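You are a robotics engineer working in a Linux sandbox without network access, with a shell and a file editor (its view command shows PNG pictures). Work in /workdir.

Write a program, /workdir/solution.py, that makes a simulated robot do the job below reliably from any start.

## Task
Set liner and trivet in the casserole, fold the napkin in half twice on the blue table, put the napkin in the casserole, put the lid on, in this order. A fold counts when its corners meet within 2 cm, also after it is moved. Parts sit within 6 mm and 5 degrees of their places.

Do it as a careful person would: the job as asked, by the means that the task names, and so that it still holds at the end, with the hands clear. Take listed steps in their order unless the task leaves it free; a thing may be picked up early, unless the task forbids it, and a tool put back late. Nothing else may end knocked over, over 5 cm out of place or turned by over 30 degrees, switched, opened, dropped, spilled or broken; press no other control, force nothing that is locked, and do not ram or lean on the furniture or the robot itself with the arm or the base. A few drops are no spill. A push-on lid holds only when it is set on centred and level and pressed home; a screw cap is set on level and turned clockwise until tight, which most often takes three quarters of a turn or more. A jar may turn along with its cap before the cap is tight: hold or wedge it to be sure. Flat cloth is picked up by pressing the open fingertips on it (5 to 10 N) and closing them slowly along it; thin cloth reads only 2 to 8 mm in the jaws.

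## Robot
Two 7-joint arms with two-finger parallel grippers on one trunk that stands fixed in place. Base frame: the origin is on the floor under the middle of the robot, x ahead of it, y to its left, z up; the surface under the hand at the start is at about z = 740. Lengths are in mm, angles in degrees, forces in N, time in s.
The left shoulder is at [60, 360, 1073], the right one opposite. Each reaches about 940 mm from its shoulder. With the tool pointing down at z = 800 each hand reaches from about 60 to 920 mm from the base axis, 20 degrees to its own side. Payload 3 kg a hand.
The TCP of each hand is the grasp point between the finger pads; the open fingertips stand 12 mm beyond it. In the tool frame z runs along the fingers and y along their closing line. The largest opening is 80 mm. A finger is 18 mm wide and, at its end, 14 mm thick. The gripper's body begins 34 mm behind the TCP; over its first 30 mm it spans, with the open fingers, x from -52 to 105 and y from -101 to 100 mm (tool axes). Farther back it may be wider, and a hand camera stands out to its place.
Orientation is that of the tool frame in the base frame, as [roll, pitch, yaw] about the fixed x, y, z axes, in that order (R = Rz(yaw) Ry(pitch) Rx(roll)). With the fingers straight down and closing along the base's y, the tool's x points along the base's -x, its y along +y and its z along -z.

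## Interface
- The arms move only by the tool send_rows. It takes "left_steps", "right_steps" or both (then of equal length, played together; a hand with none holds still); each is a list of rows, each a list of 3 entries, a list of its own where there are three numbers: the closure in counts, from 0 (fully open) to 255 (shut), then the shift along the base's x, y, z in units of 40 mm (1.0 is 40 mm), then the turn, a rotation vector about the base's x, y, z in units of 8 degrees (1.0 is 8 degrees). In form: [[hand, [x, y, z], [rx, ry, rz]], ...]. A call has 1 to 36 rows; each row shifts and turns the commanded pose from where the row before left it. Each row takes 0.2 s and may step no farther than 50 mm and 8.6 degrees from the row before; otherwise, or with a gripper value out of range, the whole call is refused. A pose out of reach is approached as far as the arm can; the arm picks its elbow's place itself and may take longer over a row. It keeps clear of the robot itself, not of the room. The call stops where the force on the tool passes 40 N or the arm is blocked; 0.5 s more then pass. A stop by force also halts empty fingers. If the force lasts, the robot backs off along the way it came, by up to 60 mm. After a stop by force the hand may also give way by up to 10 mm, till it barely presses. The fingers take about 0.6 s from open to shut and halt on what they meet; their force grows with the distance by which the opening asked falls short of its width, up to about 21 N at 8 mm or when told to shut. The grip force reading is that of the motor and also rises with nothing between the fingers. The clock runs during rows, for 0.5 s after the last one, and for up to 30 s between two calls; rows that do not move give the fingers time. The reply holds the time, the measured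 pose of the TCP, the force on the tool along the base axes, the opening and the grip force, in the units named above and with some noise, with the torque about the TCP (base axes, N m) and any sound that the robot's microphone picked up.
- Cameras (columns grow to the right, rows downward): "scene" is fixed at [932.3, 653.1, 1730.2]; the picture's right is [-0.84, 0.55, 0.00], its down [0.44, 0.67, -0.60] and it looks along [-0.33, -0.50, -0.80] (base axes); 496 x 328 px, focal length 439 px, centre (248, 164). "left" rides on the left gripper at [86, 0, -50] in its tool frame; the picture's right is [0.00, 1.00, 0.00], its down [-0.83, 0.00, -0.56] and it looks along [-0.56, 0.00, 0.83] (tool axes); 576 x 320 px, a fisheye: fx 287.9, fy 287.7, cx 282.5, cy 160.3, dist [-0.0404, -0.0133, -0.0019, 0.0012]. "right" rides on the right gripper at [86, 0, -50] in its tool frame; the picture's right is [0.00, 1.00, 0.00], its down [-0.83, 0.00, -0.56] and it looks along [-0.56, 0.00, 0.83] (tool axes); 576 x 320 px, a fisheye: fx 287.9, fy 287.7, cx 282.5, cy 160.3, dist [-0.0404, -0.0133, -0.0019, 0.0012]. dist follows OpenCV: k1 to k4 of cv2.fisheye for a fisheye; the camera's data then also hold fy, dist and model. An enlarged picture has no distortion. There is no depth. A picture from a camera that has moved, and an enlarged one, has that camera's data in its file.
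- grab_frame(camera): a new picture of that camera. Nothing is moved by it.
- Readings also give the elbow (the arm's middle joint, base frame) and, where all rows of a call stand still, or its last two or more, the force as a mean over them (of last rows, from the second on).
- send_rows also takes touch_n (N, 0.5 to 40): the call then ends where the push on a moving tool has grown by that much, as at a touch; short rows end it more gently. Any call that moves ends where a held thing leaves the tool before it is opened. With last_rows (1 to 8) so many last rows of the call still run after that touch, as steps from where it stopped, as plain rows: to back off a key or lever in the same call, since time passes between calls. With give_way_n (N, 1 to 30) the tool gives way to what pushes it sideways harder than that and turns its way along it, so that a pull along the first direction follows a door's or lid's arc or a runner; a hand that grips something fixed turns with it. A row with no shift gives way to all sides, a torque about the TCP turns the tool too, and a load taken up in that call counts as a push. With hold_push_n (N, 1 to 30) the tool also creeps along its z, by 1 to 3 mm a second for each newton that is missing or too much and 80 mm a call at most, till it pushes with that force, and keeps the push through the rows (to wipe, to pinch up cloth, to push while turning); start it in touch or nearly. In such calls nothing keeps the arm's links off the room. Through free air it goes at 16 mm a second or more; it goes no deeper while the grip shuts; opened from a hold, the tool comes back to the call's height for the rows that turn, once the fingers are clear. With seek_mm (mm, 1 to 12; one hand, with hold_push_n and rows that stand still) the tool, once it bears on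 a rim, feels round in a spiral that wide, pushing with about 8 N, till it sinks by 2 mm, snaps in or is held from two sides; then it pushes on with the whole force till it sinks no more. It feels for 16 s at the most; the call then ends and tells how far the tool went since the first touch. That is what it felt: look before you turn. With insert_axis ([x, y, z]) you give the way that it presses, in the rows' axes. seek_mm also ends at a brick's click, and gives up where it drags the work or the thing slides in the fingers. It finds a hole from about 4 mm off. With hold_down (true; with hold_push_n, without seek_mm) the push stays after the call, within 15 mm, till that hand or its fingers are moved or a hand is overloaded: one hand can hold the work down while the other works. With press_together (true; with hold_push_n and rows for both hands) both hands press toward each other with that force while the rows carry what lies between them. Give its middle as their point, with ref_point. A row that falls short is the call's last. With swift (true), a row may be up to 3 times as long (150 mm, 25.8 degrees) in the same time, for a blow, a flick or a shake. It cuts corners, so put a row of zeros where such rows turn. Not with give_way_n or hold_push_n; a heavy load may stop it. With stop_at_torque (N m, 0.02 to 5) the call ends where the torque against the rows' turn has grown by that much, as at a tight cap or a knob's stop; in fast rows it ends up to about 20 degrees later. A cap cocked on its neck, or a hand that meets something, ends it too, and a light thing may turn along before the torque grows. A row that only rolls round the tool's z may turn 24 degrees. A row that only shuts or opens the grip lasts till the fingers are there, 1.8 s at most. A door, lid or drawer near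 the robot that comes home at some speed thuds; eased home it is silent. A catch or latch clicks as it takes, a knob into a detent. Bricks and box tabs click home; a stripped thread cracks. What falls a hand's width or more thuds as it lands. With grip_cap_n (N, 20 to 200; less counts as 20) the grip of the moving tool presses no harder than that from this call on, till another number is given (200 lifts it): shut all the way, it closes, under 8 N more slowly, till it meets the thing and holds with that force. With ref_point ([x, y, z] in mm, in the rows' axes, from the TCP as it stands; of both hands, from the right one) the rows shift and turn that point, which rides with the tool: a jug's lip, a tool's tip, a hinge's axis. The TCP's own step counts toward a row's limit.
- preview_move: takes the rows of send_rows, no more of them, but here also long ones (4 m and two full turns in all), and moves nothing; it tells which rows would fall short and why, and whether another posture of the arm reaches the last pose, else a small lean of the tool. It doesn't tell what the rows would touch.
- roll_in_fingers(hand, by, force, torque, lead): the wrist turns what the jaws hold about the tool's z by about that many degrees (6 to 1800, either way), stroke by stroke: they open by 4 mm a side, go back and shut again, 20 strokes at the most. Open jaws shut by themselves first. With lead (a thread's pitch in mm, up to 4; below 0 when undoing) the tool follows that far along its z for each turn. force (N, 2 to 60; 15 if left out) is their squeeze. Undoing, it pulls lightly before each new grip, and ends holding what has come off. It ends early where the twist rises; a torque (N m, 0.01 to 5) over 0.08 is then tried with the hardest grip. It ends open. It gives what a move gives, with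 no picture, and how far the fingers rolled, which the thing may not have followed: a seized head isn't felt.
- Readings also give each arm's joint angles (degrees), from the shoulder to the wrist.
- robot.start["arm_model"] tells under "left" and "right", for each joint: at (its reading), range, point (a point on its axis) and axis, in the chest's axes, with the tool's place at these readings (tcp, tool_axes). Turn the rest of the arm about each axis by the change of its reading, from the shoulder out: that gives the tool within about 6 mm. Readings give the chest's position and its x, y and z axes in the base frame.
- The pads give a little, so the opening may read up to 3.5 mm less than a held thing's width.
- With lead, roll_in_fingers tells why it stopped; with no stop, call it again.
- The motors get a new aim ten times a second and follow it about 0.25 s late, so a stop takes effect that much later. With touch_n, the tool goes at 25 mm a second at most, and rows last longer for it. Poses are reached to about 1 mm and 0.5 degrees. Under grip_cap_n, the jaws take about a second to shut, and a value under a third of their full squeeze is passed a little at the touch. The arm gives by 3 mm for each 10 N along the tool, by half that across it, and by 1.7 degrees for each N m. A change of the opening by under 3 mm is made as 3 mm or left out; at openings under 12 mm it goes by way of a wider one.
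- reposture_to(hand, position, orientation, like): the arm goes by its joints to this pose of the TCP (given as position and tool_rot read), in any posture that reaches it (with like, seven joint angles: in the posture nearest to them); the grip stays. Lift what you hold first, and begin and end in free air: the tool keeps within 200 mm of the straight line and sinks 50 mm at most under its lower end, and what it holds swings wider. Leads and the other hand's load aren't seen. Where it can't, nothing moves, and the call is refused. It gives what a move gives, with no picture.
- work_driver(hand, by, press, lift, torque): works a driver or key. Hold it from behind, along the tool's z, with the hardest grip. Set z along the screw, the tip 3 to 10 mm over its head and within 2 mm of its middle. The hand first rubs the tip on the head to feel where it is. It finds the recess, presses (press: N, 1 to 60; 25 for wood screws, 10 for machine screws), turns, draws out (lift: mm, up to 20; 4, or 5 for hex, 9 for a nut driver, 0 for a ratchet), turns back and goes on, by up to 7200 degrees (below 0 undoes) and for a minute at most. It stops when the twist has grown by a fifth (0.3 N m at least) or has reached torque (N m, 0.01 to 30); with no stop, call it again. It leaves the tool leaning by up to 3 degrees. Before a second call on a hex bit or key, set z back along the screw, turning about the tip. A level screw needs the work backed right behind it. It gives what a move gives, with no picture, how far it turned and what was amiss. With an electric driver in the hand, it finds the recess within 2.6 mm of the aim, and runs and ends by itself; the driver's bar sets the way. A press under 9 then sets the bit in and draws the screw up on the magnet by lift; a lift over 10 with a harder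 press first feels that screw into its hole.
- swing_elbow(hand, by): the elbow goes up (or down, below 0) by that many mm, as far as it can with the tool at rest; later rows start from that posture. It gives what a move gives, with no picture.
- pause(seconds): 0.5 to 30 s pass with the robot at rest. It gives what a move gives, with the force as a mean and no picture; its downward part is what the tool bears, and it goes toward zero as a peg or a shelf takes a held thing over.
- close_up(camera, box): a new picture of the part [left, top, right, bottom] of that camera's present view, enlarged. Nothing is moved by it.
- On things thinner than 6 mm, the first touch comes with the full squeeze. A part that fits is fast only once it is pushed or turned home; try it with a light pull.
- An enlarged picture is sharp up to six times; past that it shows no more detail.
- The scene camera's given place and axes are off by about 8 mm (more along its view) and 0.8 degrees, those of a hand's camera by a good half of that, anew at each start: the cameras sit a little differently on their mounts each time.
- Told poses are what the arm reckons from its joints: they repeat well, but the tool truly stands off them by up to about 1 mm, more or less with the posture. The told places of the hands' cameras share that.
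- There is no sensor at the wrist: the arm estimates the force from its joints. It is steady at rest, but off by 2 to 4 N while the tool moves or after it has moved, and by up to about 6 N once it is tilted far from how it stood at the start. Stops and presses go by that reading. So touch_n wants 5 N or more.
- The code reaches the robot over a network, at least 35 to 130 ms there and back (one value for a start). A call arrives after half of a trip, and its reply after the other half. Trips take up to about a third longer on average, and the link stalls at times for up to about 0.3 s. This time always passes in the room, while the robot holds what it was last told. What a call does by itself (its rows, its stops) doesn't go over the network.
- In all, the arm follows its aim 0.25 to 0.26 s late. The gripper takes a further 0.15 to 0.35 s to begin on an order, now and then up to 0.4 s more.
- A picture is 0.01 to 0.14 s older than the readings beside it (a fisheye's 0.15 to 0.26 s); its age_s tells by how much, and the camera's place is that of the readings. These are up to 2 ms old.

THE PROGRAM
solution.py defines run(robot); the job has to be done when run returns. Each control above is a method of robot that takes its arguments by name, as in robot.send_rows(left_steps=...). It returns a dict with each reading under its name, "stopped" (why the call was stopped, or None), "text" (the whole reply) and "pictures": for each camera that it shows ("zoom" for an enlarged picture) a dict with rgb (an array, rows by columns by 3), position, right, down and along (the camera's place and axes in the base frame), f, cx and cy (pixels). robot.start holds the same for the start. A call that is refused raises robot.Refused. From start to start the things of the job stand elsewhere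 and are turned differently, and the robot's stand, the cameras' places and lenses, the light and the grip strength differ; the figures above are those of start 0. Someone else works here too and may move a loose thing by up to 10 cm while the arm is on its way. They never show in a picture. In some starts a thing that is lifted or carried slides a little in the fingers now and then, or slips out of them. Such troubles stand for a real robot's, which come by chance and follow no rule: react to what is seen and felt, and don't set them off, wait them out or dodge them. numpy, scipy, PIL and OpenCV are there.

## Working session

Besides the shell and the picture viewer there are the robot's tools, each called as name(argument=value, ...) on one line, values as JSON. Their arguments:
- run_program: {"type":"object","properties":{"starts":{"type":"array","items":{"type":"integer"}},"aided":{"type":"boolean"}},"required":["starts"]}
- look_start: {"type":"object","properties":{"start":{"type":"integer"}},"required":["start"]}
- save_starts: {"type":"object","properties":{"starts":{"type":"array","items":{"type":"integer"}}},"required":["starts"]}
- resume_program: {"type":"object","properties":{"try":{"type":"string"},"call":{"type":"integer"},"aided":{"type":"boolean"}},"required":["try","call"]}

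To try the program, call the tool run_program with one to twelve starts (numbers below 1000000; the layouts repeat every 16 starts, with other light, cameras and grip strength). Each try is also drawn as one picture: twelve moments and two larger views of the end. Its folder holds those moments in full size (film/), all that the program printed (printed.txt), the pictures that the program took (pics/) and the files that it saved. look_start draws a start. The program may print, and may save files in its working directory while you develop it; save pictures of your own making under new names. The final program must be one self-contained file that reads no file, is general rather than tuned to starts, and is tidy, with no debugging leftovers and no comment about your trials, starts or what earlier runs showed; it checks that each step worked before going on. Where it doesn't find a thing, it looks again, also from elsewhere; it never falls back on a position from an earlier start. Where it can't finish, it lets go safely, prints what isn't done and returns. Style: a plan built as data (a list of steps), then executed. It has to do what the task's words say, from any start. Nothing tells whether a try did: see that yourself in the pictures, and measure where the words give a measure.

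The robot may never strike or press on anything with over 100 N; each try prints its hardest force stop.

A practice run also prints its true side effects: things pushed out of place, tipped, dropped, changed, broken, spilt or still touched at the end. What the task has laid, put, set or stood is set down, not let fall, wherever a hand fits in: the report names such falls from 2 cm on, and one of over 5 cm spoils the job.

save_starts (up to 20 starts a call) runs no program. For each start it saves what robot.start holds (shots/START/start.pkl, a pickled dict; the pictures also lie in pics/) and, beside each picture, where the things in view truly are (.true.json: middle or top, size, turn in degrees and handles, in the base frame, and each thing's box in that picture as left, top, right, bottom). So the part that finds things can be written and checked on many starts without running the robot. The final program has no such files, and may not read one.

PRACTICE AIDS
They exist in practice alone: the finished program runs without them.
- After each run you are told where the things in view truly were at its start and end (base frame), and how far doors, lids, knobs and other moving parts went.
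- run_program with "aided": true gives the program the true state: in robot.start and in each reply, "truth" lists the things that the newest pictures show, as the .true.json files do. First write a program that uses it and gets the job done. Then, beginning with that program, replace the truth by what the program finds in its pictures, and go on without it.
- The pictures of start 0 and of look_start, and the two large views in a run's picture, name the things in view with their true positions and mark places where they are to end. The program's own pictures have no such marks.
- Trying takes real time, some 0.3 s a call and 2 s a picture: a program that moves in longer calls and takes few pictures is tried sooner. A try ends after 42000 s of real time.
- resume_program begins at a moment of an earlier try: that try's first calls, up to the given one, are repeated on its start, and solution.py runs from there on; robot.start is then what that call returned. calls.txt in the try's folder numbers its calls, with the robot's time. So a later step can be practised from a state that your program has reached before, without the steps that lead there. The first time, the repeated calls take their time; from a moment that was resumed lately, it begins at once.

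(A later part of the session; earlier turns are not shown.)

```bash
cd /workdir/dev; cat src/d_job.py
```

```text
# ---------------------------------------------------------------- rigid parts

def rim_grips(bearing, yaw, tilt, radius, depth):
    """Grips on a rim, given for the left hand, each as (offset from its middle, tool, tool to carry it with)."""
    def grips(hand, centre):
        side = SIDE[hand]
        for angle in (0, 25, -25, 50, -50, 75, -75):
            offset = heading(side * bearing + angle) * radius - UP * depth
            yield offset, tool(side * yaw + angle, 0, side * tilt), tool(side * yaw)
    return grips


def knob_grips(hand, centre):
    """Grips on the lid's knob, with the wrist leaning ever more toward the shoulder."""
    for lean in range(20, 42, 2):
        rot = tool(bearing(centre - shoulder(hand)) - 180 * SIDE[hand], -lean)
        yield UP * 27, rot, rot


# How a part is set in: into what, the height of its rim once it is seated, the rim that shows
# it to be so, the grips to choose from, the jaws' opening before, on and after the part, and how
# far it may still be above its seat when the hand touches down. The liner and the trivet leave no
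# room for a finger beside them, so the outer fingertip comes down on the rim below. The trivet
# hangs tilted for that, with its far side close to the liner's floor.
Setting = namedtuple('Setting', 'part into seat mark grips opening held release drop')
LINER_IN = Setting(LINER, CASSEROLE, TABLE_Z + 62, LINER, rim_grips(180, -90, 0, 108.5, 11), 33, (1, 6), 12, 25)
TRIVET_IN = Setting(TRIVET, LINER, TABLE_Z + 32, TRIVET, rim_grips(90, 0, 12, 102, 2.5), 33, (1, 6), 17, 32)
LID_ON = Setting(LID, LINER, TABLE_Z + 64, KNOB, knob_grips, 70, (33, 42), 70, 4)


class Setter:
    """Picks up a round part and sets it in or on the casserole."""

    def __init__(self, arms, eyes, setting):
        self.arms, self.eyes, self.setting, self.part = arms, eyes, setting, setting.part
        self.hand = self.picked_at = self.in_hand = self.carrying = self.brought_to = None

    def run(self):
        if self.brought_to is not None and self.seated():
            return
        place = self.eyes.locate_rim(self.setting.into)
        self.pick(*self.within_reach())
        try:
            self.lift()
            ring = self.align(place)
            self.brought_to = place
            self.lower(ring)
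        except Trouble:
            self.put_back()
            raise
        self.let_go()
        if not self.seated():
            raise Trouble(f'the {self.part.name} is not seated')

    def holds(self):
        least, most = self.setting.held
        return least < self.arms.width(self.hand) < most

    def expected_ring(self):
        position, rot = self.arms.pose(self.hand)
        return Ring(position + rot @ self.in_hand.centre, rot @ self.in_hand.normal)

    def note_ring(self, ring):
        position, rot = self.arms.pose(self.hand)
        self.in_hand = Ring((ring.centre - position) @ rot, ring.normal @ rot)

    def within_reach(self):
        """The part's place and the first grip on it that the nearer hand can get to."""
        for _ in range(3):
            centre = self.eyes.locate_rim(self.part)
            self.hand = nearer_hand(centre)
            for grip in self.setting.grips(self.hand, centre):
                if reach_left(self.hand, centre + grip[0], grip[1]) > 12:
                    return centre, *grip
            self.draw_near(centre)
        raise Trouble(f'the {self.part.name} is out of reach')

    def draw_near(self, centre):
        """Slides the part toward the shoulder, with the fingertips pressed on its near side."""
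        arms, hand = self.arms, self.hand
        home = bearing(shoulder(hand) - centre)
        ways = [50 * heading(home + angle) for angle in (0, 20, -20, 40, -40, 60, -60)]
        shift = max(ways, key=lambda way: min(apart(centre + way, self.eyes.places[CASSEROLE]), 265))
        spot = centre + unit(shift) * (self.part.radius - 35)
        rot = tool(home + 180 - 180 * SIDE[hand], -20)
        arms.make_way(hand, spot)
        arms.travel(hand, at(spot, CLEAR_Z), rot, 30)
        arms.move(hand, spot + UP * 50)
        if arms.feel_down(hand, centre[2] + 5, 2.5):
            arms.drag(hand, shift, 9)
        arms.raise_to(hand, centre[2] + 70, 10)
        self.eyes.places[self.part] = centre + shift

    def pick(self, centre, offset, rot, carrying):
        self.carrying = carrying
        arms, hand = self.arms, self.hand
        self.picked_at = centre + offset, rot
        arms.make_way(hand, centre)
        arms.travel(hand, at(centre + offset, CLEAR_Z), rot, self.setting.opening)
        arms.move(hand, centre + offset + UP * 55, rot)
        now = find_level_rim(self.eyes.views([hand])[0], self.part, centre, support=0.15)
        if now is None or apart(now, centre) > 8:
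            raise Trouble(f'the {self.part.name} has been moved')
        arms.feel_down(hand, centre[2] + offset[2])
        if arms.pose(hand)[0][2] > centre[2] + offset[2] + 3:
            raise Trouble(f'the fingers landed on the {self.part.name}')
        arms.grip([hand], 0)
        if not self.holds():
            raise Trouble(f'the fingers missed the {self.part.name}')
        self.note_ring(Ring(centre))

    def lift(self):
        self.arms.raise_to(self.hand, self.picked_at[0][2] + 30, 5)
        self.arms.raise_to(self.hand, CLEAR_Z - 15, 12)

    def bring(self, goal):
        """Moves the hand so that the part's rim comes to goal."""
        (position, rot), ring = self.arms.pose(self.hand), self.expected_ring()
        correction = swing(ring.normal, goal.normal)
        self.arms.move(self.hand, goal.centre + correction @ (position - ring.centre), correction @ rot, 8)

    def align(self, place):
        """Holds the part right over its place, as seen by the other hand."""
        normal = self.carrying @ self.in_hand.normal
        sag = self.part.radius * np.linalg.norm(normal[:2])
        goal = Ring(place + UP * (20 + sag + self.part.height / 2) + normal * self.part.height / 2, normal)
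        self.arms.make_way(self.hand, place)
        if not self.holds():
            raise Trouble(f'the {self.part.name} has slipped out')
        self.arms.move(self.hand, goal.centre - self.carrying @ self.in_hand.centre, self.carrying, 20)
        for _ in range(4):
            views = self.eyes.look_from_side(other(self.hand), (goal.centre + place) / 2)
            foot, _ = match_outline(views[0], CASSEROLE_FOOT, Ring(at(place, TABLE_Z + 5)), 110)
            if apart(foot.centre, place) > 9:
                raise Trouble('the casserole has been moved')
            ring, support = fit_loose_rim(views, self.part, self.expected_ring())
            if support < 0.35 or not self.holds():
                raise Trouble(f'the {self.part.name} is not where the hand should hold it')
            self.note_ring(ring)
            self.bring(goal)
            if np.linalg.norm(ring.centre - goal.centre) < 3 and np.linalg.norm(ring.normal - normal) < 0.025:
                return goal
        raise Trouble(f'the {self.part.name} keeps sliding in the fingers')

    def lower(self, ring):
        seated = self.setting.seat + self.arms.pose(self.hand)[0][2] - ring.centre[2]
        if not self.arms.feel_down(self.hand, seated + self.setting.drop + 6):
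            self.arms.feel_down(self.hand, seated - 10, 1.5)
        if self.holds() and self.expected_ring().centre[2] > self.setting.seat + self.setting.drop:
            raise Trouble(f'the {self.part.name} caught on the way down')

    def let_go(self):
        self.arms.grip([self.hand], self.setting.release)
        self.arms.raise_to(self.hand, self.arms.pose(self.hand)[0][2] + 30, 8)
        self.arms.raise_to(self.hand, CLEAR_Z)

    def put_back(self):
        """Sets the part, if it is still held, down where it was taken from."""
        if self.holds():
            position, rot = self.picked_at
            self.arms.raise_to(self.hand, CLEAR_Z - 15, 10)
            self.arms.move(self.hand, at(position, CLEAR_Z - 15), rot, 20)
            self.arms.feel_down(self.hand, position[2])
            self.let_go()

    def seated(self):
        """Looks whether the part sits level and centred in its seat."""
        eyes, mark, hand = self.eyes, self.setting.mark, nearer_hand(self.brought_to)
        seat = at(self.brought_to, self.setting.seat + mark.height - self.part.height)
        view = eyes.look_down(hand, seat, 330, -60 * SIDE[hand])
        ring, support = fit_level_rim(view, mark, seat)
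        if support < 0.5 or apart(ring.centre, seat) > 5 or (self.part is TRIVET and count_holes(view, seat) < 9):
            return False
        eyes.top[self.part], eyes.places[self.part] = self.setting.seat, at(ring.centre, self.setting.seat)
        eyes.places[CASSEROLE] = at(seat, eyes.top[CASSEROLE])
        return True


# ---------------------------------------------------------------- the napkin

HAND_BODY = np.array([[x, y, -34] for x in (-52, 35) for y in (-101, -50, 0, 50, 101)]
                     + [[x, y, -34] for x in (70, 105) for y in (-45, 0, 45)], float)
TOUCH_Z = CLOTH_Z + FINGERTIP


def rectangle(line, width, behind, ahead):
    return np.array([heading(line) * u + heading(line + 90) * v
                     for u in np.linspace(-width / 2, width / 2, 7) for v in np.linspace(-behind, ahead, 5)])


# A fold pinches up the cloth's middle line with both hands, lifts it till the halves hang side
# by side, and draws it down along the table. A Fold holds the cloth's width and length before
# it, the hands' place at the pinch, the jaws' opening and the push there, the least that each
# hand's jaws read with all layers between them, the hands' way down and the room that the cloth
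# takes meanwhile, both about the spot where it comes to lie, and the hands' next place.
Fold = namedtuple('Fold', 'size pinch opening push thickness way step footprint then')
FIRST_PINCH = Pair(0, 0, TOUCH_Z, 90, 170)
SECOND_PINCH = Pair(0, 0, TOUCH_Z, 135, 100, 8)
FIRST_END = Pair(0, 0, TOUCH_Z + 5, 45, 166).shifted(45)
SECOND_END = Pair(0, 0, TOUCH_Z + 12, 110, 98, 8, 22).shifted(45)
FIRST_FOLD = Fold((260, 260), FIRST_PINCH, 38, 8, {'left': 1.2, 'right': 1.2},
                  [FIRST_END.shifted(-155, 120), FIRST_END], 10,
                  rectangle(FIRST_END.line, 262, 112, 66), SECOND_PINCH)
SECOND_FOLD = Fold((130, 260), SECOND_PINCH, 40, 10, {'left': 1.4, 'right': 2.45},
                   [SECOND_END.shifted(-170, 116), SECOND_END.shifted(-50, 18), SECOND_END], 7,
                   rectangle(SECOND_END.line, 134, 128, 100), SECOND_END.shifted(10, tilt=0))
CRUMPLED = 7.2
RIDGE_LIFT = 24.0
SCOOP_TILT = 10.0


class Folder:
    """Folds the napkin and lays it in the casserole, with both hands."""

    def __init__(self, arms, eyes):
        self.arms, self.eyes = arms, eyes
        self.doubted = None

    def room(self, spots, footprint, poses):
        """For each spot, the least margin that cloth and hands have about it."""
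        casserole, lid = self.eyes.places[CASSEROLE], self.eyes.places[LID]
        cloth = spots[:, None] + footprint
        margins = [apart(cloth, casserole).min(1) - CASSEROLE.radius, apart(cloth, lid).min(1) - LID.radius,
                   cloth[..., 0].min(1) - self.eyes.table_edge + 15]
        for hand, (position, rot) in poses:
            body = spots[:, None] + position + HAND_BODY @ rot.T
            margins += [reach_left(hand, spots + position, rot),
                        np.where(body[..., 2] < TABLE_Z + 72, apart(body, casserole) - CASSEROLE.radius, np.inf).min(1),
                        np.where(body[..., 2] < TABLE_Z + 56, apart(body, lid) - 20, np.inf).min(1)]
        return np.min(margins, axis=0)

    def free_spot(self, fold, near):
        spots = grid(np.array([600.0, 0, 0]), 400, 5).reshape(-1, 3)
        poses = [pose for pair in (*fold.way, fold.then) for pose in pair.poses().items()]
        return spots[np.argmax(np.minimum(self.room(spots, fold.footprint, poses), 35) - 0.03 * apart(spots, near))]

    def with_room(self, pair, height=400):
        """The cloth's outline, after sliding it to where both hands can get at it if need be."""
        for _ in range(3):
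            cloth = self.eyes.locate_cloth(pair.line, height)
            footprint = rectangle(cloth.line, cloth.width - 20, cloth.length / 2 - 10, cloth.length / 2 - 10)
            shifts = np.array([heading(cloth.line + 90 * k) * d for d in range(0, 120, 5) for k in range(4)])
            room = self.room(at(cloth.centre, 0) + shifts, footprint, pair._replace(line=cloth.line).poses().items())
            shift = shifts[np.argmax(np.minimum(room, 18) - 0.02 * apart(shifts, [0, 0]))]
            if room[0] > 8 or not shift.any():
                return cloth
            self.slide(cloth, shift)
        raise Trouble('there is no room for the hands at the napkin')

    def slide(self, cloth, shift):
        """Draws the cloth over the table by pressing two fingertips on its leading edge."""
        arms, way, hand = self.arms, unit(shift), nearer_hand(cloth.centre)
        along = abs(way @ heading(cloth.line)) > 0.7
        spot = cloth.centre + way * ((cloth.width if along else cloth.length) / 2 - 30)
        rot = tool(cloth.line - 90 * (not along) - 180 * (hand == 'left' and along))
        arms.make_way(hand, spot)
        arms.travel(hand, at(spot, CLEAR_Z), rot, 80)
        arms.move(hand, at(spot, TOUCH_Z + 5), rot, 12)
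        arms.drag(hand, shift, 6)
        arms.raise_to(hand, TOUCH_Z + 45, 10)
        self.eyes.places[NAPKIN] = cloth.centre + shift

    def come_down(self, pair, opening):
        """Brings the hands together high up, and down to pair."""
        wide = pair._replace(gap=260, z=CLEAR_Z)
        closer = pair._replace(gap=max(pair.gap, 150), z=TABLE_Z + 95)
        for hand in sorted(HANDS, key=lambda hand: apart(self.arms.pose(hand)[0], pair)):
            self.arms.travel(hand, *wide.poses()[hand], opening)
        self.arms.move_pair([wide, closer], 15)
        self.arms.move_pair([closer, pair._replace(z=TABLE_Z + 60), pair], 6)

    def extent(self, line):
        """How far the cloth reaches behind, ahead and outside of the right hand's fingers."""
        view, position = self.eyes.views(['right'])[0], self.arms.pose('right')[0]
        return *cloth_ends(view, position, line), cloth_ends(view, position, line - 90)[0]

    def still_there(self, cloth, pair):
        """Whether the cloth lies under the fingers as it was seen from above, or was seen so twice."""
        behind, ahead, outside = self.extent(pair.line)
        margin = (self.arms.pose('right')[0] - cloth.centre) @ heading(pair.line) + cloth.width / 2
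        if abs(behind - ahead) < 9 and abs(behind + ahead - cloth.length) < 30 and abs(outside - margin) < 10:
            return True
        seen_twice = self.doubted is not None and apart(self.doubted, cloth.centre) < 3
        self.doubted = cloth.centre
        return seen_twice

    def loose_hands(self, fold):
        """The hands that do not hold all layers flat between their jaws."""
        return [hand for hand in HANDS if not fold.thickness[hand] < self.arms.width(hand) < CRUMPLED]

    def pinch(self, pair, fold):
        """Gathers the cloth between the fingertips and lifts the ridge; a bad gather is smoothed out."""
        arms, lifted = self.arms, pair.shifted(up=RIDGE_LIFT)
        arms.slide_jaws([fold.opening] * 8, hold_push_n=fold.push)
        arms.slide_jaws([*range(fold.opening - 4, 12, -4), 0, 0, 0], hold_push_n=fold.push)
        arms.move_pair([pair, lifted], 4)
        behind, ahead, _ = self.extent(pair.line)
        if self.loose_hands(fold) or abs(behind - ahead) > 14:
            arms.move_pair([lifted, pair.shifted(up=4)], 4)
            arms.slide_jaws([0] * 6, hold_push_n=fold.push)
            arms.slide_jaws(range(14, fold.opening + 6, 4), hold_push_n=fold.push)
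            arms.slide_jaws([fold.opening + 4] * 3, UP * 16)
            raise Trouble('the pinch did not gather all layers evenly')

    def release(self, pair):
        """Opens the jaws and takes the hands up and away from the crease."""
        self.arms.grip(HANDS, 30)
        off = pair.shifted(15, 40)
        self.arms.move_pair([pair, off])
        self.arms.move_pair([off, off._replace(z=CLEAR_Z, tilt=0, gap=pair.gap + 100)], 25)

    def fold(self, fold):
        cloth = self.with_room(fold.pinch)
        if not cloth.measures(*fold.size):
            raise Trouble('the napkin does not lie as it should for this fold')
        spot = self.free_spot(fold, cloth.centre)
        pair = fold.pinch.about(cloth.centre + 3 * heading(cloth.line))._replace(line=cloth.line)
        self.come_down(pair.shifted(up=6), fold.opening)
        if not self.still_there(cloth, pair):
            raise Trouble('the napkin has been moved')
        self.pinch(pair, fold)
        way = [key.about(spot) for key in fold.way]
        held = pair.shifted(up=RIDGE_LIFT, gap=way[0].gap)
        self.arms.move_pair([held, held._replace(z=TOUCH_Z + 126), way[0]], 10)
        self.arms.move_pair(way, fold.step)
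        self.release(way[-1])
        self.eyes.places[NAPKIN] = at(spot, CLOTH_Z)
        if not self.eyes.locate_cloth(fold.then.line).measures(130, fold.size[0]):
            raise Trouble('the corners do not meet')

    def scoop(self, cloth):
        """Slips a fingertip of each hand under the second crease and grips it."""
        ahead = heading(cloth.line + 90)
        sine, cosine = np.sin(np.radians(SCOOP_TILT)), np.cos(np.radians(SCOOP_TILT))
        closing, fingers = ahead * cosine - UP * sine, -ahead * sine - UP * cosine
        crease = at(cloth.centre + ahead * cloth.length / 2, CLOTH_Z + 14 * sine)

        def front_tip_at(forward, up, opening):
            position = crease + ahead * forward + UP * up - closing * opening / 2 - fingers * FINGERTIP
            return Pair(*position, cloth.line, SECOND_END.gap, SECOND_END.lean, SCOOP_TILT)

        before, under, shut = front_tip_at(6, 0, 60), front_tip_at(-15, 11, 60), front_tip_at(-23, 11, 4)
        self.come_down(before, 60)
        self.arms.move_pair([before, front_tip_at(-5, 0, 60), under], 3)
        self.arms.slide_jaws([*range(54, 11, -6), 0, 0], np.subtract(shut[:3], under[:3]))
        self.arms.slide_jaws([0] * 3)
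        if self.loose_hands(SECOND_FOLD):
            self.release(shut)
            raise Trouble('the fingers did not get the whole crease')
        return shut

    def stow(self):
        place = self.eyes.locate_rim(LINER)
        cloth = self.with_room(SECOND_FOLD.then, 300)
        if not cloth.measures(130, 130):
            raise Trouble('the napkin does not lie folded')
        pair = self.scoop(cloth)
        floor = TRIVET_IN.seat - 15
        middle = Pair(*place[:2], floor + FINGERTIP, facing(place), pair.gap, pair.lean)
        above, end = middle.shifted(-68, 185), middle.shifted(48, 24, tilt=15)
        hanging = pair.shifted(-70, tilt=0)
        self.arms.move_pair([pair, pair.shifted(-10, 20), hanging._replace(z=TABLE_Z + 145), hanging._replace(z=above.z)], 10)
        self.arms.move_pair([hanging._replace(z=above.z), above], 15)
        self.arms.move_pair([above, middle.shifted(-68, 124), end.shifted(-25, 10), end], 7)
        self.release(end)
        self.eyes.top[NAPKIN] = floor + 8
        self.eyes.places[NAPKIN] = at(place, floor + 8)
        cloth = self.eyes.locate_cloth(middle.line, 330)
        if apart(cloth.centre, place) > 25 or not cloth.measures(130, 130):
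            raise Trouble('the napkin does not lie folded in the casserole')


# ---------------------------------------------------------------- the plan

class Job:
    """The actions that the plan's steps name."""

    def __init__(self, robot):
        self.arms = Arms(robot)
        self.eyes = Eyes(self.arms)
        self.folder = Folder(self.arms, self.eyes)
        self.setters = {}

    def find(self, *parts):
        self.eyes.survey(*parts)

    def calibrate(self, hand):
        self.eyes.calibrate(hand)

    def set_in(self, setting):
        self.setters.setdefault(setting.part, Setter(self.arms, self.eyes, setting)).run()

    def fold(self, fold):
        self.folder.fold(fold)

    def stow(self):
        self.folder.stow()

    def clear_hands(self):
        """Lets go of whatever the fingers are on and lifts both hands clear."""
        shut = [hand for hand in HANDS if self.arms.width(hand) < 25]
        if shut:
            self.arms.grip(shut, 30)
        low = {hand: self.arms.pose(hand) for hand in HANDS if self.arms.pose(hand)[0][2] < CLEAR_Z - 5}
        if low:
            self.arms.follow(self.arms.line_to({h: (at(p, CLEAR_Z), rot) for h, (p, rot) in low.items()}, 12))


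Step = namedtuple('Step', 'title action arguments tries')
PLAN = [
    Step('find the things', Job.find, (CASSEROLE, LINER, TRIVET, LID, NAPKIN), 2),
    Step('calibrate the left camera', Job.calibrate, ('left',), 4),
    Step('calibrate the right camera', Job.calibrate, ('right',), 4),
    Step('set the liner in the casserole', Job.set_in, (LINER_IN,), 6),
    Step('set the trivet in the liner', Job.set_in, (TRIVET_IN,), 6),
    Step('fold the napkin in half', Job.fold, (FIRST_FOLD,), 6),
    Step('fold the napkin in half again', Job.fold, (SECOND_FOLD,), 8),
    Step('put the napkin in the casserole', Job.stow, (), 5),
    Step('put the lid on', Job.set_in, (LID_ON,), 6),
]


def carry_out(job, step):
    for _ in range(step.tries):
        try:
            step.action(job, *step.arguments)
            return True
        except (Trouble, job.arms.robot.Refused) as trouble:
            print(f'{step.title}: {trouble}')
            job.clear_hands()
    return False


def run(robot):
    job = Job(robot)
    for number, step in enumerate(PLAN):
        if not carry_out(job, step):
            print('Not done:', '; '.join(left.title for left in PLAN[number:]))
            break
    else:
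        print('Done.')
    for hand in HANDS:
        job.arms.park(hand)
```

```bash
cd /workdir/dev; cat src/b_vision.py src/c_eyes.py
```

```text
# ---------------------------------------------------------------- pictures

TABLE_COLOUR = np.array([0.72, 0.86, 1.0])
CLOTH_Z = TABLE_Z + 2


def colour_gains(rgb):
    """Gains that give the table, the bluest large area of a picture, its usual colour."""
    pixels = cv2.GaussianBlur(rgb, (0, 0), 1.5).reshape(-1, 3).astype(float)
    pixels = pixels[pixels.min(1) > 25]
    warmth = pixels[:, 0] / pixels[:, 2]
    table = np.median(pixels[warmth < np.percentile(warmth, 30)], axis=0)
    return TABLE_COLOUR / table * table[2]


def mounted(picture, mount):
    """The camera's place and axes, corrected by a shift and a turn in its own axes."""
    told = np.array([picture['right'], picture['down'], picture['along']], float)
    return picture['position'] + mount[:3] @ told, turn(mount[3:], 1) @ told


class View:
    """A hand camera's picture, sorted by colour, that can be read at points of the room."""

    def __init__(self, picture, gains, mount):
        self.picture = picture
        self.eye, self.axes = mounted(picture, mount)
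        rgb = cv2.GaussianBlur(picture['rgb'].astype(np.float32), (0, 0), 0.6) * gains
        red, green, blue = np.moveaxis(rgb, -1, 0) + 2
        self.area = {'red': red > 1.4 * green,
                     'yellow': (green - blue > 0.13 * (red + green + blue) + 6) & (red < 1.4 * green),
                     'steel': (red > 0.87 * blue) & (red < 1.25 * green) & (green < 1.25 * blue),
                     'blue': red < 0.82 * blue}
        self.contrast = {'red': red - 1.15 * green, 'steel': rgb.min(-1)}

    def read(self, image, points):
        """The values of image where the points appear in it; NaN for those out of view."""
        lens = self.picture
        x, y, z = np.moveaxis((points - self.eye) @ self.axes.T, -1, 0)
        side = np.hypot(x, y) + 1e-9
        angle = np.arctan2(side, z)
        bent = angle * np.polyval([*lens['dist'][::-1], 1], angle ** 2) / side
        where = [lens['cy'] + lens['fy'] * bent * y - 0.5, lens['cx'] + lens['f'] * bent * x - 0.5]
        values = ndimage.map_coordinates(image.astype(np.float32), where, order=1, cval=np.nan)
        return np.where(angle < np.radians(62), values, np.nan)


def grid(centre, half, step):
    """A level square of points."""
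    span = np.arange(-half, half + step / 2, step)
    return centre + np.stack(np.meshgrid(span, span, 0.0, indexing='ij'), -1)[:, :, 0]


def meet(eye, rays, point, normal=UP):
    """Where rays from eye meet a plane."""
    return eye + rays * ((point - eye) @ normal / (rays @ normal))[..., None]


# ---------------------------------------------------------------- round things

Part = namedtuple('Part', 'name colour radius height')
CASSEROLE = Part('casserole', 'red', 124.0, 56.0)
LINER = Part('liner', 'steel', 116.0, 54.0)
TRIVET = Part('trivet', 'steel', 105.0, 20.0)
LID = Part('lid', 'red', 120.0, 10.0)
NAPKIN = Part('napkin', 'yellow', 130.0, CLOTH_Z - TABLE_Z)
KNOB = Part('lid', 'steel', 19.5, 46.0)
CASSEROLE_FOOT = Part('casserole', 'red', 118.0, 0.0)
SPOKES = 180


class Ring(namedtuple('Ring', 'centre normal', defaults=[UP])):
    """The pose of a part's rim."""

    @property
    def tilt(self):
        return np.degrees(np.arccos(min(self.normal[2], 1)))

    def spokes(self, count):
        angles = np.linspace(0, 2 * np.pi, count, endpoint=False)
        return np.column_stack([np.cos(angles), np.sin(angles), 0 * angles]) @ swing(UP, self.normal).T


def match_outline(view, part, guess, reach):
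    """The ring near guess at which the part's colour ends best, and the share of it that does."""
    step = max(reach / 55, 2)
    centres = grid(guess.centre, reach, step).reshape(-1, 1, 3)
    spokes, area = guess.spokes(36), view.area[part.colour]
    inside = view.read(area, centres + spokes * (part.radius - 1.5 - step / 2))
    outside = centres + spokes * (part.radius + 2 + step / 2)
    beyond = np.fmin(view.read(area, outside), view.read(area, outside - guess.normal * part.height))
    ends = inside * (1 - beyond)
    share = np.nansum(ends, 1) / np.maximum(np.isfinite(ends).sum(1), 20)
    share = ndimage.gaussian_filter(share.reshape(2 * [int(np.sqrt(len(share)))]), 0.5).ravel()
    best = guess._replace(centre=centres[share.argmax(), 0])
    return match_outline(view, part, best, 3 * step) if step > 2 else (best, share.max())


def rim_rays(view, part, ring, span):
    """Rays to the sharpest edge within span of the ring, wherever there is one."""
    spokes, radii = ring.spokes(SPOKES), part.radius + np.arange(-span - 2, span + 2.1, 0.2)
    profile = view.read(view.contrast[part.colour], ring.centre + spokes[:, None] * radii[:, None])
    drop = np.nan_to_num(-ndimage.gaussian_filter1d(profile, 3, axis=1, order=1)[:, 9:-9] / 0.2)
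    peak = drop.argmax(1)
    found = (drop.max(1) > 2) & (peak > 0) & (peak < drop.shape[1] - 1)
    return (ring.centre + spokes * radii[peak + 9, None] - view.eye)[found]


def fit_rim(views, part, ring, spans, level=True):
    """Fits the ring to the rim's edge; also gives the share of the rim that lies on an edge.

    A level ring keeps its height; any other is free to rise and tilt.
    """
    def moved(x):
        _, dx, dy, dz, roll, pitch = np.pad(x, (0, 6 - len(x)))
        return Ring(ring.centre + [dx, dy, dz], turn([roll, pitch, 0], 1) @ ring.normal)

    def misfit(x):
        centre, normal = moved(x)
        radii = [np.linalg.norm(meet(view.eye, r, centre, normal) - centre, axis=1) for view, r in zip(views, rays)]
        return np.append(np.concatenate(radii) - part.radius - x[0], np.full(3, 0.3 * x[0]))

    for span in spans:
        rays = [rim_rays(view, part, ring, span) for view in views]
        if min(map(len, rays)) < SPOKES / 6:
            return ring, 0.0
        most = np.array([2.5, 12, 12, 12, 8, 8])[:3 if level else 6]
        fit = least_squares(misfit, 0 * most, bounds=(-most, most), loss='cauchy', f_scale=span / 5, xtol=1e-3)
        ring = moved(fit.x)
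    rays = [rim_rays(view, part, ring, 5) for view in views]
    return ring, (np.abs(misfit(fit.x[:1])) < 1).sum() / SPOKES / len(views)


def fit_level_rim(view, part, guess):
    """Fits a level rim that is within about 5 mm of the guess, keeping clear of other edges."""
    starts = [guess] + [guess + 2.5 * heading(angle) for angle in range(0, 360, 60)]
    return max((fit_rim([view], part, Ring(start), (3, 2.5)) for start in starts), key=lambda fit: fit[1])


def find_level_rim(view, part, near, support=0.45):
    """The middle of a level rim at the height of near and within 130 mm of it, or None."""
    ring, share = match_outline(view, part, Ring(near), 130)
    ring, seen = fit_level_rim(view, part, ring.centre)
    return ring.centre if share > 0.4 and seen > support else None


def fit_loose_rim(views, part, guess):
    """Fits a rim that may be some way off the guess in place, height and tilt."""
    shifts = [np.zeros(3)] + [12 * way * sign for way in np.eye(3) for sign in (1, -1)]
    leans = [np.eye(3)] + [turn(heading(angle), 9) for angle in range(0, 360, 90)]
    fits = []
    for lean in leans:
        for shift in shifts:
            start = Ring(guess.centre + shift, lean @ guess.normal)
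            fits.append(fit_rim(views, part, start, (9, 6, 4, 2.5), level=False))
            if fits[-1][1] > 0.5:
                return fits[-1]
    return max(fits, key=lambda fit: fit[1])


def count_holes(view, centre):
    """The number of small dark spots around centre: the trivet has them, the liner's floor has none."""
    points = grid(centre, 90, 1)
    grey = np.nan_to_num(view.read(view.contrast['steel'], points))
    spots, _ = ndimage.label((grey < 0.7 * ndimage.grey_closing(grey, 13)) & (apart(points, centre) < 75))
    return np.sum(np.bincount(spots.ravel())[1:] >= 4)


# ---------------------------------------------------------------- cloth

def cloth_area(view, near, reach, step):
    """A level grid, and its largest patch of yellow with the stripes between."""
    points = grid(near, reach, step)
    yellow = ndimage.binary_opening(view.read(view.area['yellow'], points) > 0.5, np.ones((3, 3)))
    labels, count = ndimage.label(ndimage.maximum_filter(yellow, int(28 / step)))
    if count == 0:
        return points, yellow
    return points, yellow & (labels == np.bincount(labels[yellow]).argmax())


class Cloth(namedtuple('Cloth', 'centre line width length')):
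    """A cloth's outline: its width lies along the bearing line, its length at right angles."""

    def measures(self, width, length):
        return abs(self.width - width) < 18 and abs(self.length - length) < 18


def find_cloth(view, near, line):
    """The outline of the cloth, with the axis nearest to line as its own, or None."""
    points, cloth = cloth_area(view, near, 260, 0.8)
    if cloth.sum() * 0.8 ** 2 < 4000:
        return None
    points = points[cloth]
    box = cv2.boxPoints(cv2.minAreaRect(points[:, :2].astype(np.float32)))
    line += (bearing(box[1] - box[0]) - line + 45) % 90 - 45
    corners = []
    for quarter in range(4):
        outward = heading(line + 45 + 90 * quarter)
        out = points @ outward
        corners.append(points[out > out.max() - 1.5].mean(0) + outward * 1.5)
    a, b, c, d = corners
    width, length = (a + d - b - c) / 2, (a + b - c - d) / 2
    line = bearing(width + turn(UP, -90) @ length)
    return Cloth(np.mean(corners, axis=0), line, np.linalg.norm(width), np.linalg.norm(length))


def cloth_ends(view, position, line):
    """How far the cloth reaches behind and ahead of the fingers at position."""
    ahead, along = np.arange(-175, 175, 0.5), np.arange(-18, 19.0)
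    points = at(position, CLOTH_Z + 1) + ahead[:, None, None] * heading(line + 90) + along[:, None] * heading(line)
    reached = ahead[(view.read(view.area['yellow'], points) > 0.5).sum(1) >= 3]
    return np.array([-reached.min(), reached.max()]) if len(reached) else np.zeros(2)


def table_edge(view, near):
    """The x at which the table begins."""
    points = grid(at(near, TABLE_Z), 320, 2)
    labels, _ = ndimage.label(ndimage.binary_opening(view.read(view.area['blue'], points) > 0.5, np.ones((5, 5))))
    table = labels == np.bincount(labels[labels > 0], minlength=1).argmax()
    return points[int(np.percentile(table.argmax(0)[table.any(0)], 20)), 0, 0]


def check_middles(view, near):
    """The middles of the yellow checks of the flat napkin, the largest check first."""
    points, cloth = cloth_area(view, near, 230, 0.8)
    labels, count = ndimage.label(cloth)
    checks = sorted((points[labels == k + 1] for k in range(count)), key=len, reverse=True)
    return np.array([check.mean(0) for check in checks if len(check) > 100]).reshape(-1, 3)


def fit_mount(views, near):
    """The camera's mount error under which all views put the napkin's checks at the same places.

    Also gives by how much they still disagree.
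    """
    seen = [check_middles(view, near) for view in views]
    if min(map(len, seen)) < 12:
        return np.zeros(6), np.inf
    pattern = max(seen, key=len)
    rays = np.full((len(views), len(pattern), 3), np.nan)
    for row, view, middles in zip(rays, views, seen):
        gaps = apart((middles - middles[0])[:, None], pattern - pattern[0])
        close = gaps.min(1) < 8
        row[gaps.argmin(1)[close]] = (middles[close] - view.eye) @ view.axes.T
    usable = np.isfinite(rays[..., 0])

    def scatter(mount):
        cameras = [mounted(view.picture, mount) for view in views]
        places = np.array([meet(eye, row @ axes, near) for row, (eye, axes) in zip(rays, cameras)])
        return (places - np.nanmean(places, 0))[usable][:, :2].ravel()

    fit = least_squares(scatter, np.zeros(6), loss='soft_l1', f_scale=0.4)
    return fit.x, np.percentile(np.abs(fit.fun), 85)


# ---------------------------------------------------------------- looking

CAMERA = np.array([86.0, 0.0, -50.0])
LOOKING_LEAN = -27.0
SURVEY = [(hand, np.array([x, SIDE[hand] * y, TABLE_Z]))
          for x, y in ((570, 330), (830, 100), (450, 80), (820, 380), (450, 380)) for hand in HANDS]

# Where the left camera aims from the napkin's middle, from what height and with what yaw.
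CALIBRATION_VIEWS = [((0, 130, 0), 440, 0), ((0, 0, 0), 350, 0), ((-110, 0, 0), 400, -85),
                     ((0, 130, 0), 440, -170), ((0, 0, 0), 340, -170)]

# Where the left camera stands to look at a part that the other hand holds.
SIDE_VIEWS = [(-100, 280, 260), (130, 250, 300)]


def mirrored(vector, hand):
    """A vector given for the left hand, for either."""
    return np.multiply(vector, [1.0, SIDE[hand], 1.0])


class Eyes:
    """Finds things with the hand cameras and remembers where they were last seen."""

    def __init__(self, arms):
        self.arms = arms
        self.gains = {}
        self.mount = {hand: np.zeros(6) for hand in HANDS}
        self.top = {part: TABLE_Z + part.height for part in (CASSEROLE, LINER, TRIVET, LID, NAPKIN)}
        self.places = {}
        self.table_edge = None

    def views(self, hands):
        self.arms.robot.pause(seconds=0.5)
        views = []
        for hand in hands:
            picture = self.arms.robot.grab_frame(camera=hand)['pictures'][hand]
            if hand not in self.gains:
                self.gains[hand] = colour_gains(picture['rgb'])
            views.append(View(picture, self.gains[hand], self.mount[hand]))
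        return views

    def look(self, hand, target, offset, yaw):
        """Looks at target from target + offset, or from as near to there as the arm gets."""
        homeward = unit(at(shoulder(hand) - target - offset, 0))
        for pull in range(0, 400, 20):
            eye = target + offset + pull * homeward
            rot = swing(-UP, unit(target - eye)) @ tool(yaw, LOOKING_LEAN)
            position = eye - rot @ CAMERA
            if reach_left(hand, position, rot) > 20:
                break
        self.arms.travel(hand, position, rot, 80)
        return self.views([hand])[0]

    def look_down(self, hand, target, height, yaw=0.0):
        self.arms.make_way(hand, target)
        return self.look(hand, target, UP * height, yaw)

    def look_from_side(self, hand, target):
        return [self.look(hand, target, mirrored(offset, hand), -90 * SIDE[hand]) for offset in SIDE_VIEWS]

    def survey(self, *parts):
        """Looks over the table from one spot after another till these things are found."""
        best = dict.fromkeys(parts, 0.5)
        for hand, spot in SURVEY:
            view = self.look_down(hand, spot, 450)
            for part in parts:
                near = at(spot, self.top[part])
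                if part is NAPKIN:
                    points, cloth = cloth_area(view, near, 440, 3)
                    place, share = points[cloth].sum(0) / max(cloth.sum(), 1), cloth.sum() / 1000
                else:
                    (place, _), share = match_outline(view, part, Ring(near), 440)
                if share > best[part]:
                    best[part], self.places[part] = share, place
            if min(best.values()) > 0.75:
                return
        for part in parts:
            if part not in self.places:
                raise Trouble(f'the {part.name} is not to be seen')

    def locate(self, part, measure):
        """Measures a thing from right above it; looks around if it is not where it was.

        measure(hand, near) gives the thing's middle, or None, and what else it found.
        """
        for _ in range(4):
            if part not in self.places:
                self.survey(part)
            near = self.places.pop(part)
            centre, found = measure(nearer_hand(near), near)
            if centre is not None:
                self.places[part] = centre
                if apart(centre, near) < 30:
                    return found
        raise Trouble(f'the {part.name} is not to be found')

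    def locate_rim(self, part):
        def measure(hand, near):
            centre = find_level_rim(self.look_down(hand, near, 330, -60 * SIDE[hand]), part, near)
            return centre, centre
        return self.locate(part, measure)

    def locate_cloth(self, line, height=400):
        def measure(hand, near):
            view = self.look_down(hand, near, height, line - 180 * (hand == 'left'))
            if self.table_edge is None:
                self.table_edge = table_edge(view, near)
            cloth = find_cloth(view, near, line)
            return cloth and cloth.centre, cloth
        return self.locate(NAPKIN, measure)

    def calibrate(self, hand):
        """Finds how the hand's camera really sits from several views of the flat napkin."""
        near = self.locate_cloth(90).centre
        views = [self.look_down(hand, near + mirrored(aim, hand), height, yaw * SIDE[hand])
                 for aim, height, yaw in CALIBRATION_VIEWS]
        mount, scatter = fit_mount(views, near)
        if scatter > 0.9:
            raise Trouble(f'the views of the {hand} camera disagree')
        self.mount[hand] = mount
```

```bash
cd /workdir/dev; cat src/z_dev.py src/y_re.py; cat fs.py; cat lg.sh; ls ../runs | tail -30
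```

```text
# ---- development logging
import traceback
np.set_printoptions(precision=1, suppress=True, linewidth=200)
TRUTH = {}
LOG = open('log.txt', 'w')
NAMES = {'casserole': 'casserole', 'liner': 'steel liner', 'trivet': 'steel trivet', 'lid': 'casserole lid', 'napkin': 'napkin'}
NOW = {'t': 0, 'n': 0}
def log(*a):
    print('%5.0f #%d' % (NOW['t'], NOW['n']), *a, file=LOG, flush=True)
def true(part):
    return TRUTH.get(NAMES[part.name], {})
class Spy:
    def __init__(s, robot):
        s.r = robot; s.start = robot.start; s.Refused = robot.Refused; s.take(robot.start)
    def take(s, r):
        for t in r.get('truth') or []:
            if 'centre' in t: TRUTH[t['name']] = t
        if 't' in r: NOW['t'] = r['t']
    def __getattr__(s, name):
        def call(**k):
            t0 = NOW['t']
            try: r = getattr(s.r, name)(**k)
            except s.Refused as e:
                log('   REFUSED', name, k.get('hand'), np.round(k.get('position', 0)), str(e)[:150]); raise
            NOW['n'] += 1; s.take(r)
            if name == 'reposture_to': log('   posture', k['hand'], np.round(k['position']), np.round(r[k['hand'] + '_joint angles']), np.round(r[k['hand'] + '_elbow']), 'dt %.1f' % (r['t'] - t0))
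            st = r.get('stopped')
            if st and 'changed by as much' not in st: log('   STOP', st[:110], r['left_position'], r['right_position'])
            elif not st:
                for line in r['text'].split('\n'):
                    if 'out of reach' in line: log('   SHORT', line[:5], line[58:170])
                    if 'thud' in line or 'click' in line: log('   SOUND', line[:150])
            return r
        return call
def after(owner, name, show):
    f = getattr(owner, name) if owner else globals()[name]
    def g(*a, **k):
        r = f(*a, **k)
        try: show(r, *a, **k)
        except Exception: log('LOGERR', traceback.format_exc()[-300:])
        return r
    setattr(owner, name, g) if owner else globals().__setitem__(name, g)
def err(part, c):
    return (c - true(part)['centre'])[:2] if true(part) else ''
def own():
    return np.array(true(NAPKIN)['own_corners'])
def spread():
    C = own(); return round(max(np.linalg.norm(a - b) for a in C for b in C))
after(Eyes, 'survey', lambda r, e, *parts: log('survey', *['%s %s' % (p.name, err(p, e.places[p])) for p in parts]))
after(None, 'fit_mount', lambda r, *a: log('mount', r[0][:3], (r[0][3:] * 10), 'scatter %.2f' % r[1]))
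after(None, 'find_level_rim', lambda r, v, part, near, support=0: log(' rim', part.name, 'close' if support else '', None if r is None else err(part, r), 'su %.2f' % FIT[0][1]))
after(None, 'table_edge', lambda r, *a: log(' edge', r))
def show_loose(r, views, part, guess):
    ring, su = r; t = true(part)
    mid = ring.centre - ring.normal * (part.height / 2 if part is not LID else -13)
    log(' held', part.name, 'off guess', ring.centre - guess.centre, 'tilt %.1f su %.2f' % (ring.tilt, su), *(['err', mid - t['centre'], 'true tilt', t['tilt']] if t else []))
after(None, 'fit_loose_rim', show_loose)
after(Setter, 'pick', lambda r, s, *a: log(' picked', s.part.name, s.hand, s.arms.width(s.hand), s.arms.pose(s.hand)[0], 'yaw %.0f' % yaw_of(s.hand, s.arms.pose(s.hand)[1])))
def show_low(r, s, ring):
    t = None
    log(' lowered', s.part.name, 'above seat %.1f' % (s.expected_ring().centre[2] - s.setting.seat), *([np.subtract(t['centre'], true(CASSEROLE)['centre']), t['tilt']] if t else []))
after(Setter, 'lower', show_low)
def show_fit(r, view, part, seat):
    log('  seatfit', part.name, (r[0].centre - seat)[:2], 'su %.2f' % r[1], *([np.subtract(true(part)['centre'], true(CASSEROLE)['centre']), true(part)['tilt']] if true(part) else []))
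after(Setter, 'seated', lambda r, s: log(' seated', s.part.name, r, 'su %.2f' % FIT[0][1], (FIT[0][0].centre - s.brought_to)[:2], *([np.subtract(true(s.part)['centre'], true(CASSEROLE)['centre']), true(s.part)['tilt']] if true(s.part) else [])))
FIT = [0]
after(None, 'fit_level_rim', lambda r, *a: FIT.__setitem__(0, r))
after(Setter, 'draw_near', lambda r, s, c: log(' drew', c, s.arms.pose(s.hand)[0]))
def show_cloth(c, view, near, line):
    if c is None: return log(' cloth none')
    o = []
    if true(NAPKIN):
        F = np.array([heading(c.line), heading(c.line + 90)]).T; K = (np.array(true(NAPKIN)['corners']) - c.centre) @ F
        o = ['box', np.r_[K.min(0), K.max(0)][[0, 2, 1, 3]].round(), 'own', str(((own() - c.centre) @ F).round().astype(int).tolist()).replace(' ', ''), 'S', spread(), 'top', true(NAPKIN)['top_z'] - 740]
    log(' cloth', c.centre[:2].round(), 'line %.1f %.0fx%.0f' % (c.line, c.width, c.length), *o)
after(None, 'find_cloth', show_cloth)
after(Folder, 'slide', lambda r, f, c, s: log(' slid', s[:2]))
Folder.widths = lambda f: np.array([f.arms.width(h) for h in HANDS])
CS = []
def show_extent(r, f, line):
    o = []
    if true(NAPKIN):
        if f.widths().min() > 20: CS[:] = [own()]
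        else:
            e = heading(line + 90); C0 = CS[0]; d = (C0 - own()) @ e * np.sign((C0 - C0.mean(0)) @ e)
            o = ['drawn', d.round().astype(int)[[0, 1, 3, 2]]]
    log(' extent', np.round(r).astype(int), 'w', f.widths(), *o)
after(Folder, 'extent', show_extent)
after(None, 'count_holes', lambda r, *a: log(' holes', r))
after(Folder, 'scoop', lambda r, f, *c: log(' scoop', f.widths()))
_release = Folder.release
def release(f, pair):
    log(' release', f.widths()); _release(f, pair)
Folder.release = release
_carry = carry_out
def carry_out(job, step):
    log('==', step.title); return _carry(job, step)
after(Job, 'clear_hands', lambda r, j: log('!! trouble'))
_run = run
def run(robot):
    _run(Spy(robot)); log('end')
VARS = [(44, 10), (47, 10), (40, 15), (22, 10)]
STARTS = [0, 1, 2, 3, 4, 5, 6, 7, 10, 11, 13, 15]
N = [0]
_fold = Folder.fold
def fold_(f, fold):
    if fold.size[0] == 260:
        end = FIRST_END.shifted(up=7, tilt=22); fold = fold._replace(way=[end.shifted(-155, 120), end])
    else:
        k = int(abs(f.arms.robot.start['left_position'][0] * 10 + f.arms.robot.start['right_position'][1] * 10)) + N[0]; N[0] += 1
        w, push = VARS[k % len(VARS)]; log(' variant', w, push)
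        fold = fold._replace(opening=w, push=push)
    _fold(f, fold)
Folder.fold = fold_
PLAN[6] = PLAN[6]._replace(tries=4)
import glob,sys,re
for r in [a for a in sys.argv[1:] if a!='-v']:
    for f in sorted(glob.glob(f'/workdir/runs/{r}_start*/log.txt'),key=lambda f:int(re.findall(r'start(\d+)',f)[0])):
        out=[re.findall(r'start(\d+)',f)[0]+':']; on=False; want=False
        for l in open(f):
            l=re.sub(r'\s+',' ',l).replace('. ',' ').replace('.]',']').replace('[ ','[').replace(' ]',']')
            if 'in half again' in l: on=True
            if '== put the lid' in l: on=False
            if not on: continue
            if ' variant' in l: out.append('\n   V'+l.split('variant ')[1].strip().replace(' ','/'))
            if ' cloth' in l and 'own' in l and not want and int(re.findall(r'S (\d+)',l)[0])>200:
                o=eval(re.findall(r'own (\S+)',l)[0]); out.append('e%d,%d l%d,%d'%(o[0][0],o[1][0],o[3][1]-o[0][1],o[2][1]-o[1][1]))
            if ' extent' in l and 'drawn' not in l and '-v' not in sys.argv: continue
            if ' extent' in l: out.append(l.split('extent ')[1].strip().replace(' ',',').replace(',w,',' w').replace(',drawn,',' d') if '[40,40' not in l else '')
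            if 'regrasp' in l: out.append('RE'+l.split('regrasp ')[1].replace('variant ','').replace(' ','')[:6])
            if '!!' in l: out.append('!!')
            if ' release' in l: want=True; out.append('r'+l.split('release ')[1].strip().replace(' ',','))
            if ' scoop' in l: out.append('| sc'+l.split('scoop ')[1].strip().replace(' ',','))
            if want and ' cloth' in l:
                want=False; out.append(re.findall(r'\d+x\d+',l)[0] if 'x' in l else 'none')
                if 'own' in l:
                    o=eval(re.findall(r'own (\S+)',l)[0]); S=int(re.findall(r'S (\d+)',l)[0])
                    out.append('S%d'%S+str([[p[0]-o[0][0],p[1]-o[0][1]] for p in o[1:]]).replace(' ',''))
        print(*out)
#!/bin/bash
# lg.sh run pattern
for d in $(ls -dv /workdir/runs/$1_start*); do echo "=== ${d##*start}"; grep -E "$2" $d/log.txt | sed 's/^ *[0-9]* #[0-9]* *//; s/\. / /g; s/\.\]/]/g; s/\[ */[/g' | tr -s ' ' | cut -c1-${3:-160}; done
032_start40
032_start41
032_start44
032_start46
032_start8
032_start9
033_start0
033_start1
033_start10
033_start11
033_start13
033_start15
033_start2
033_start3
033_start4
033_start5
033_start6
033_start7
034_start0
034_start1
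034_start10
034_start11
034_start15
034_start2
034_start3
034_start4
034_start6
034_start7
034_start8
034_start9
```

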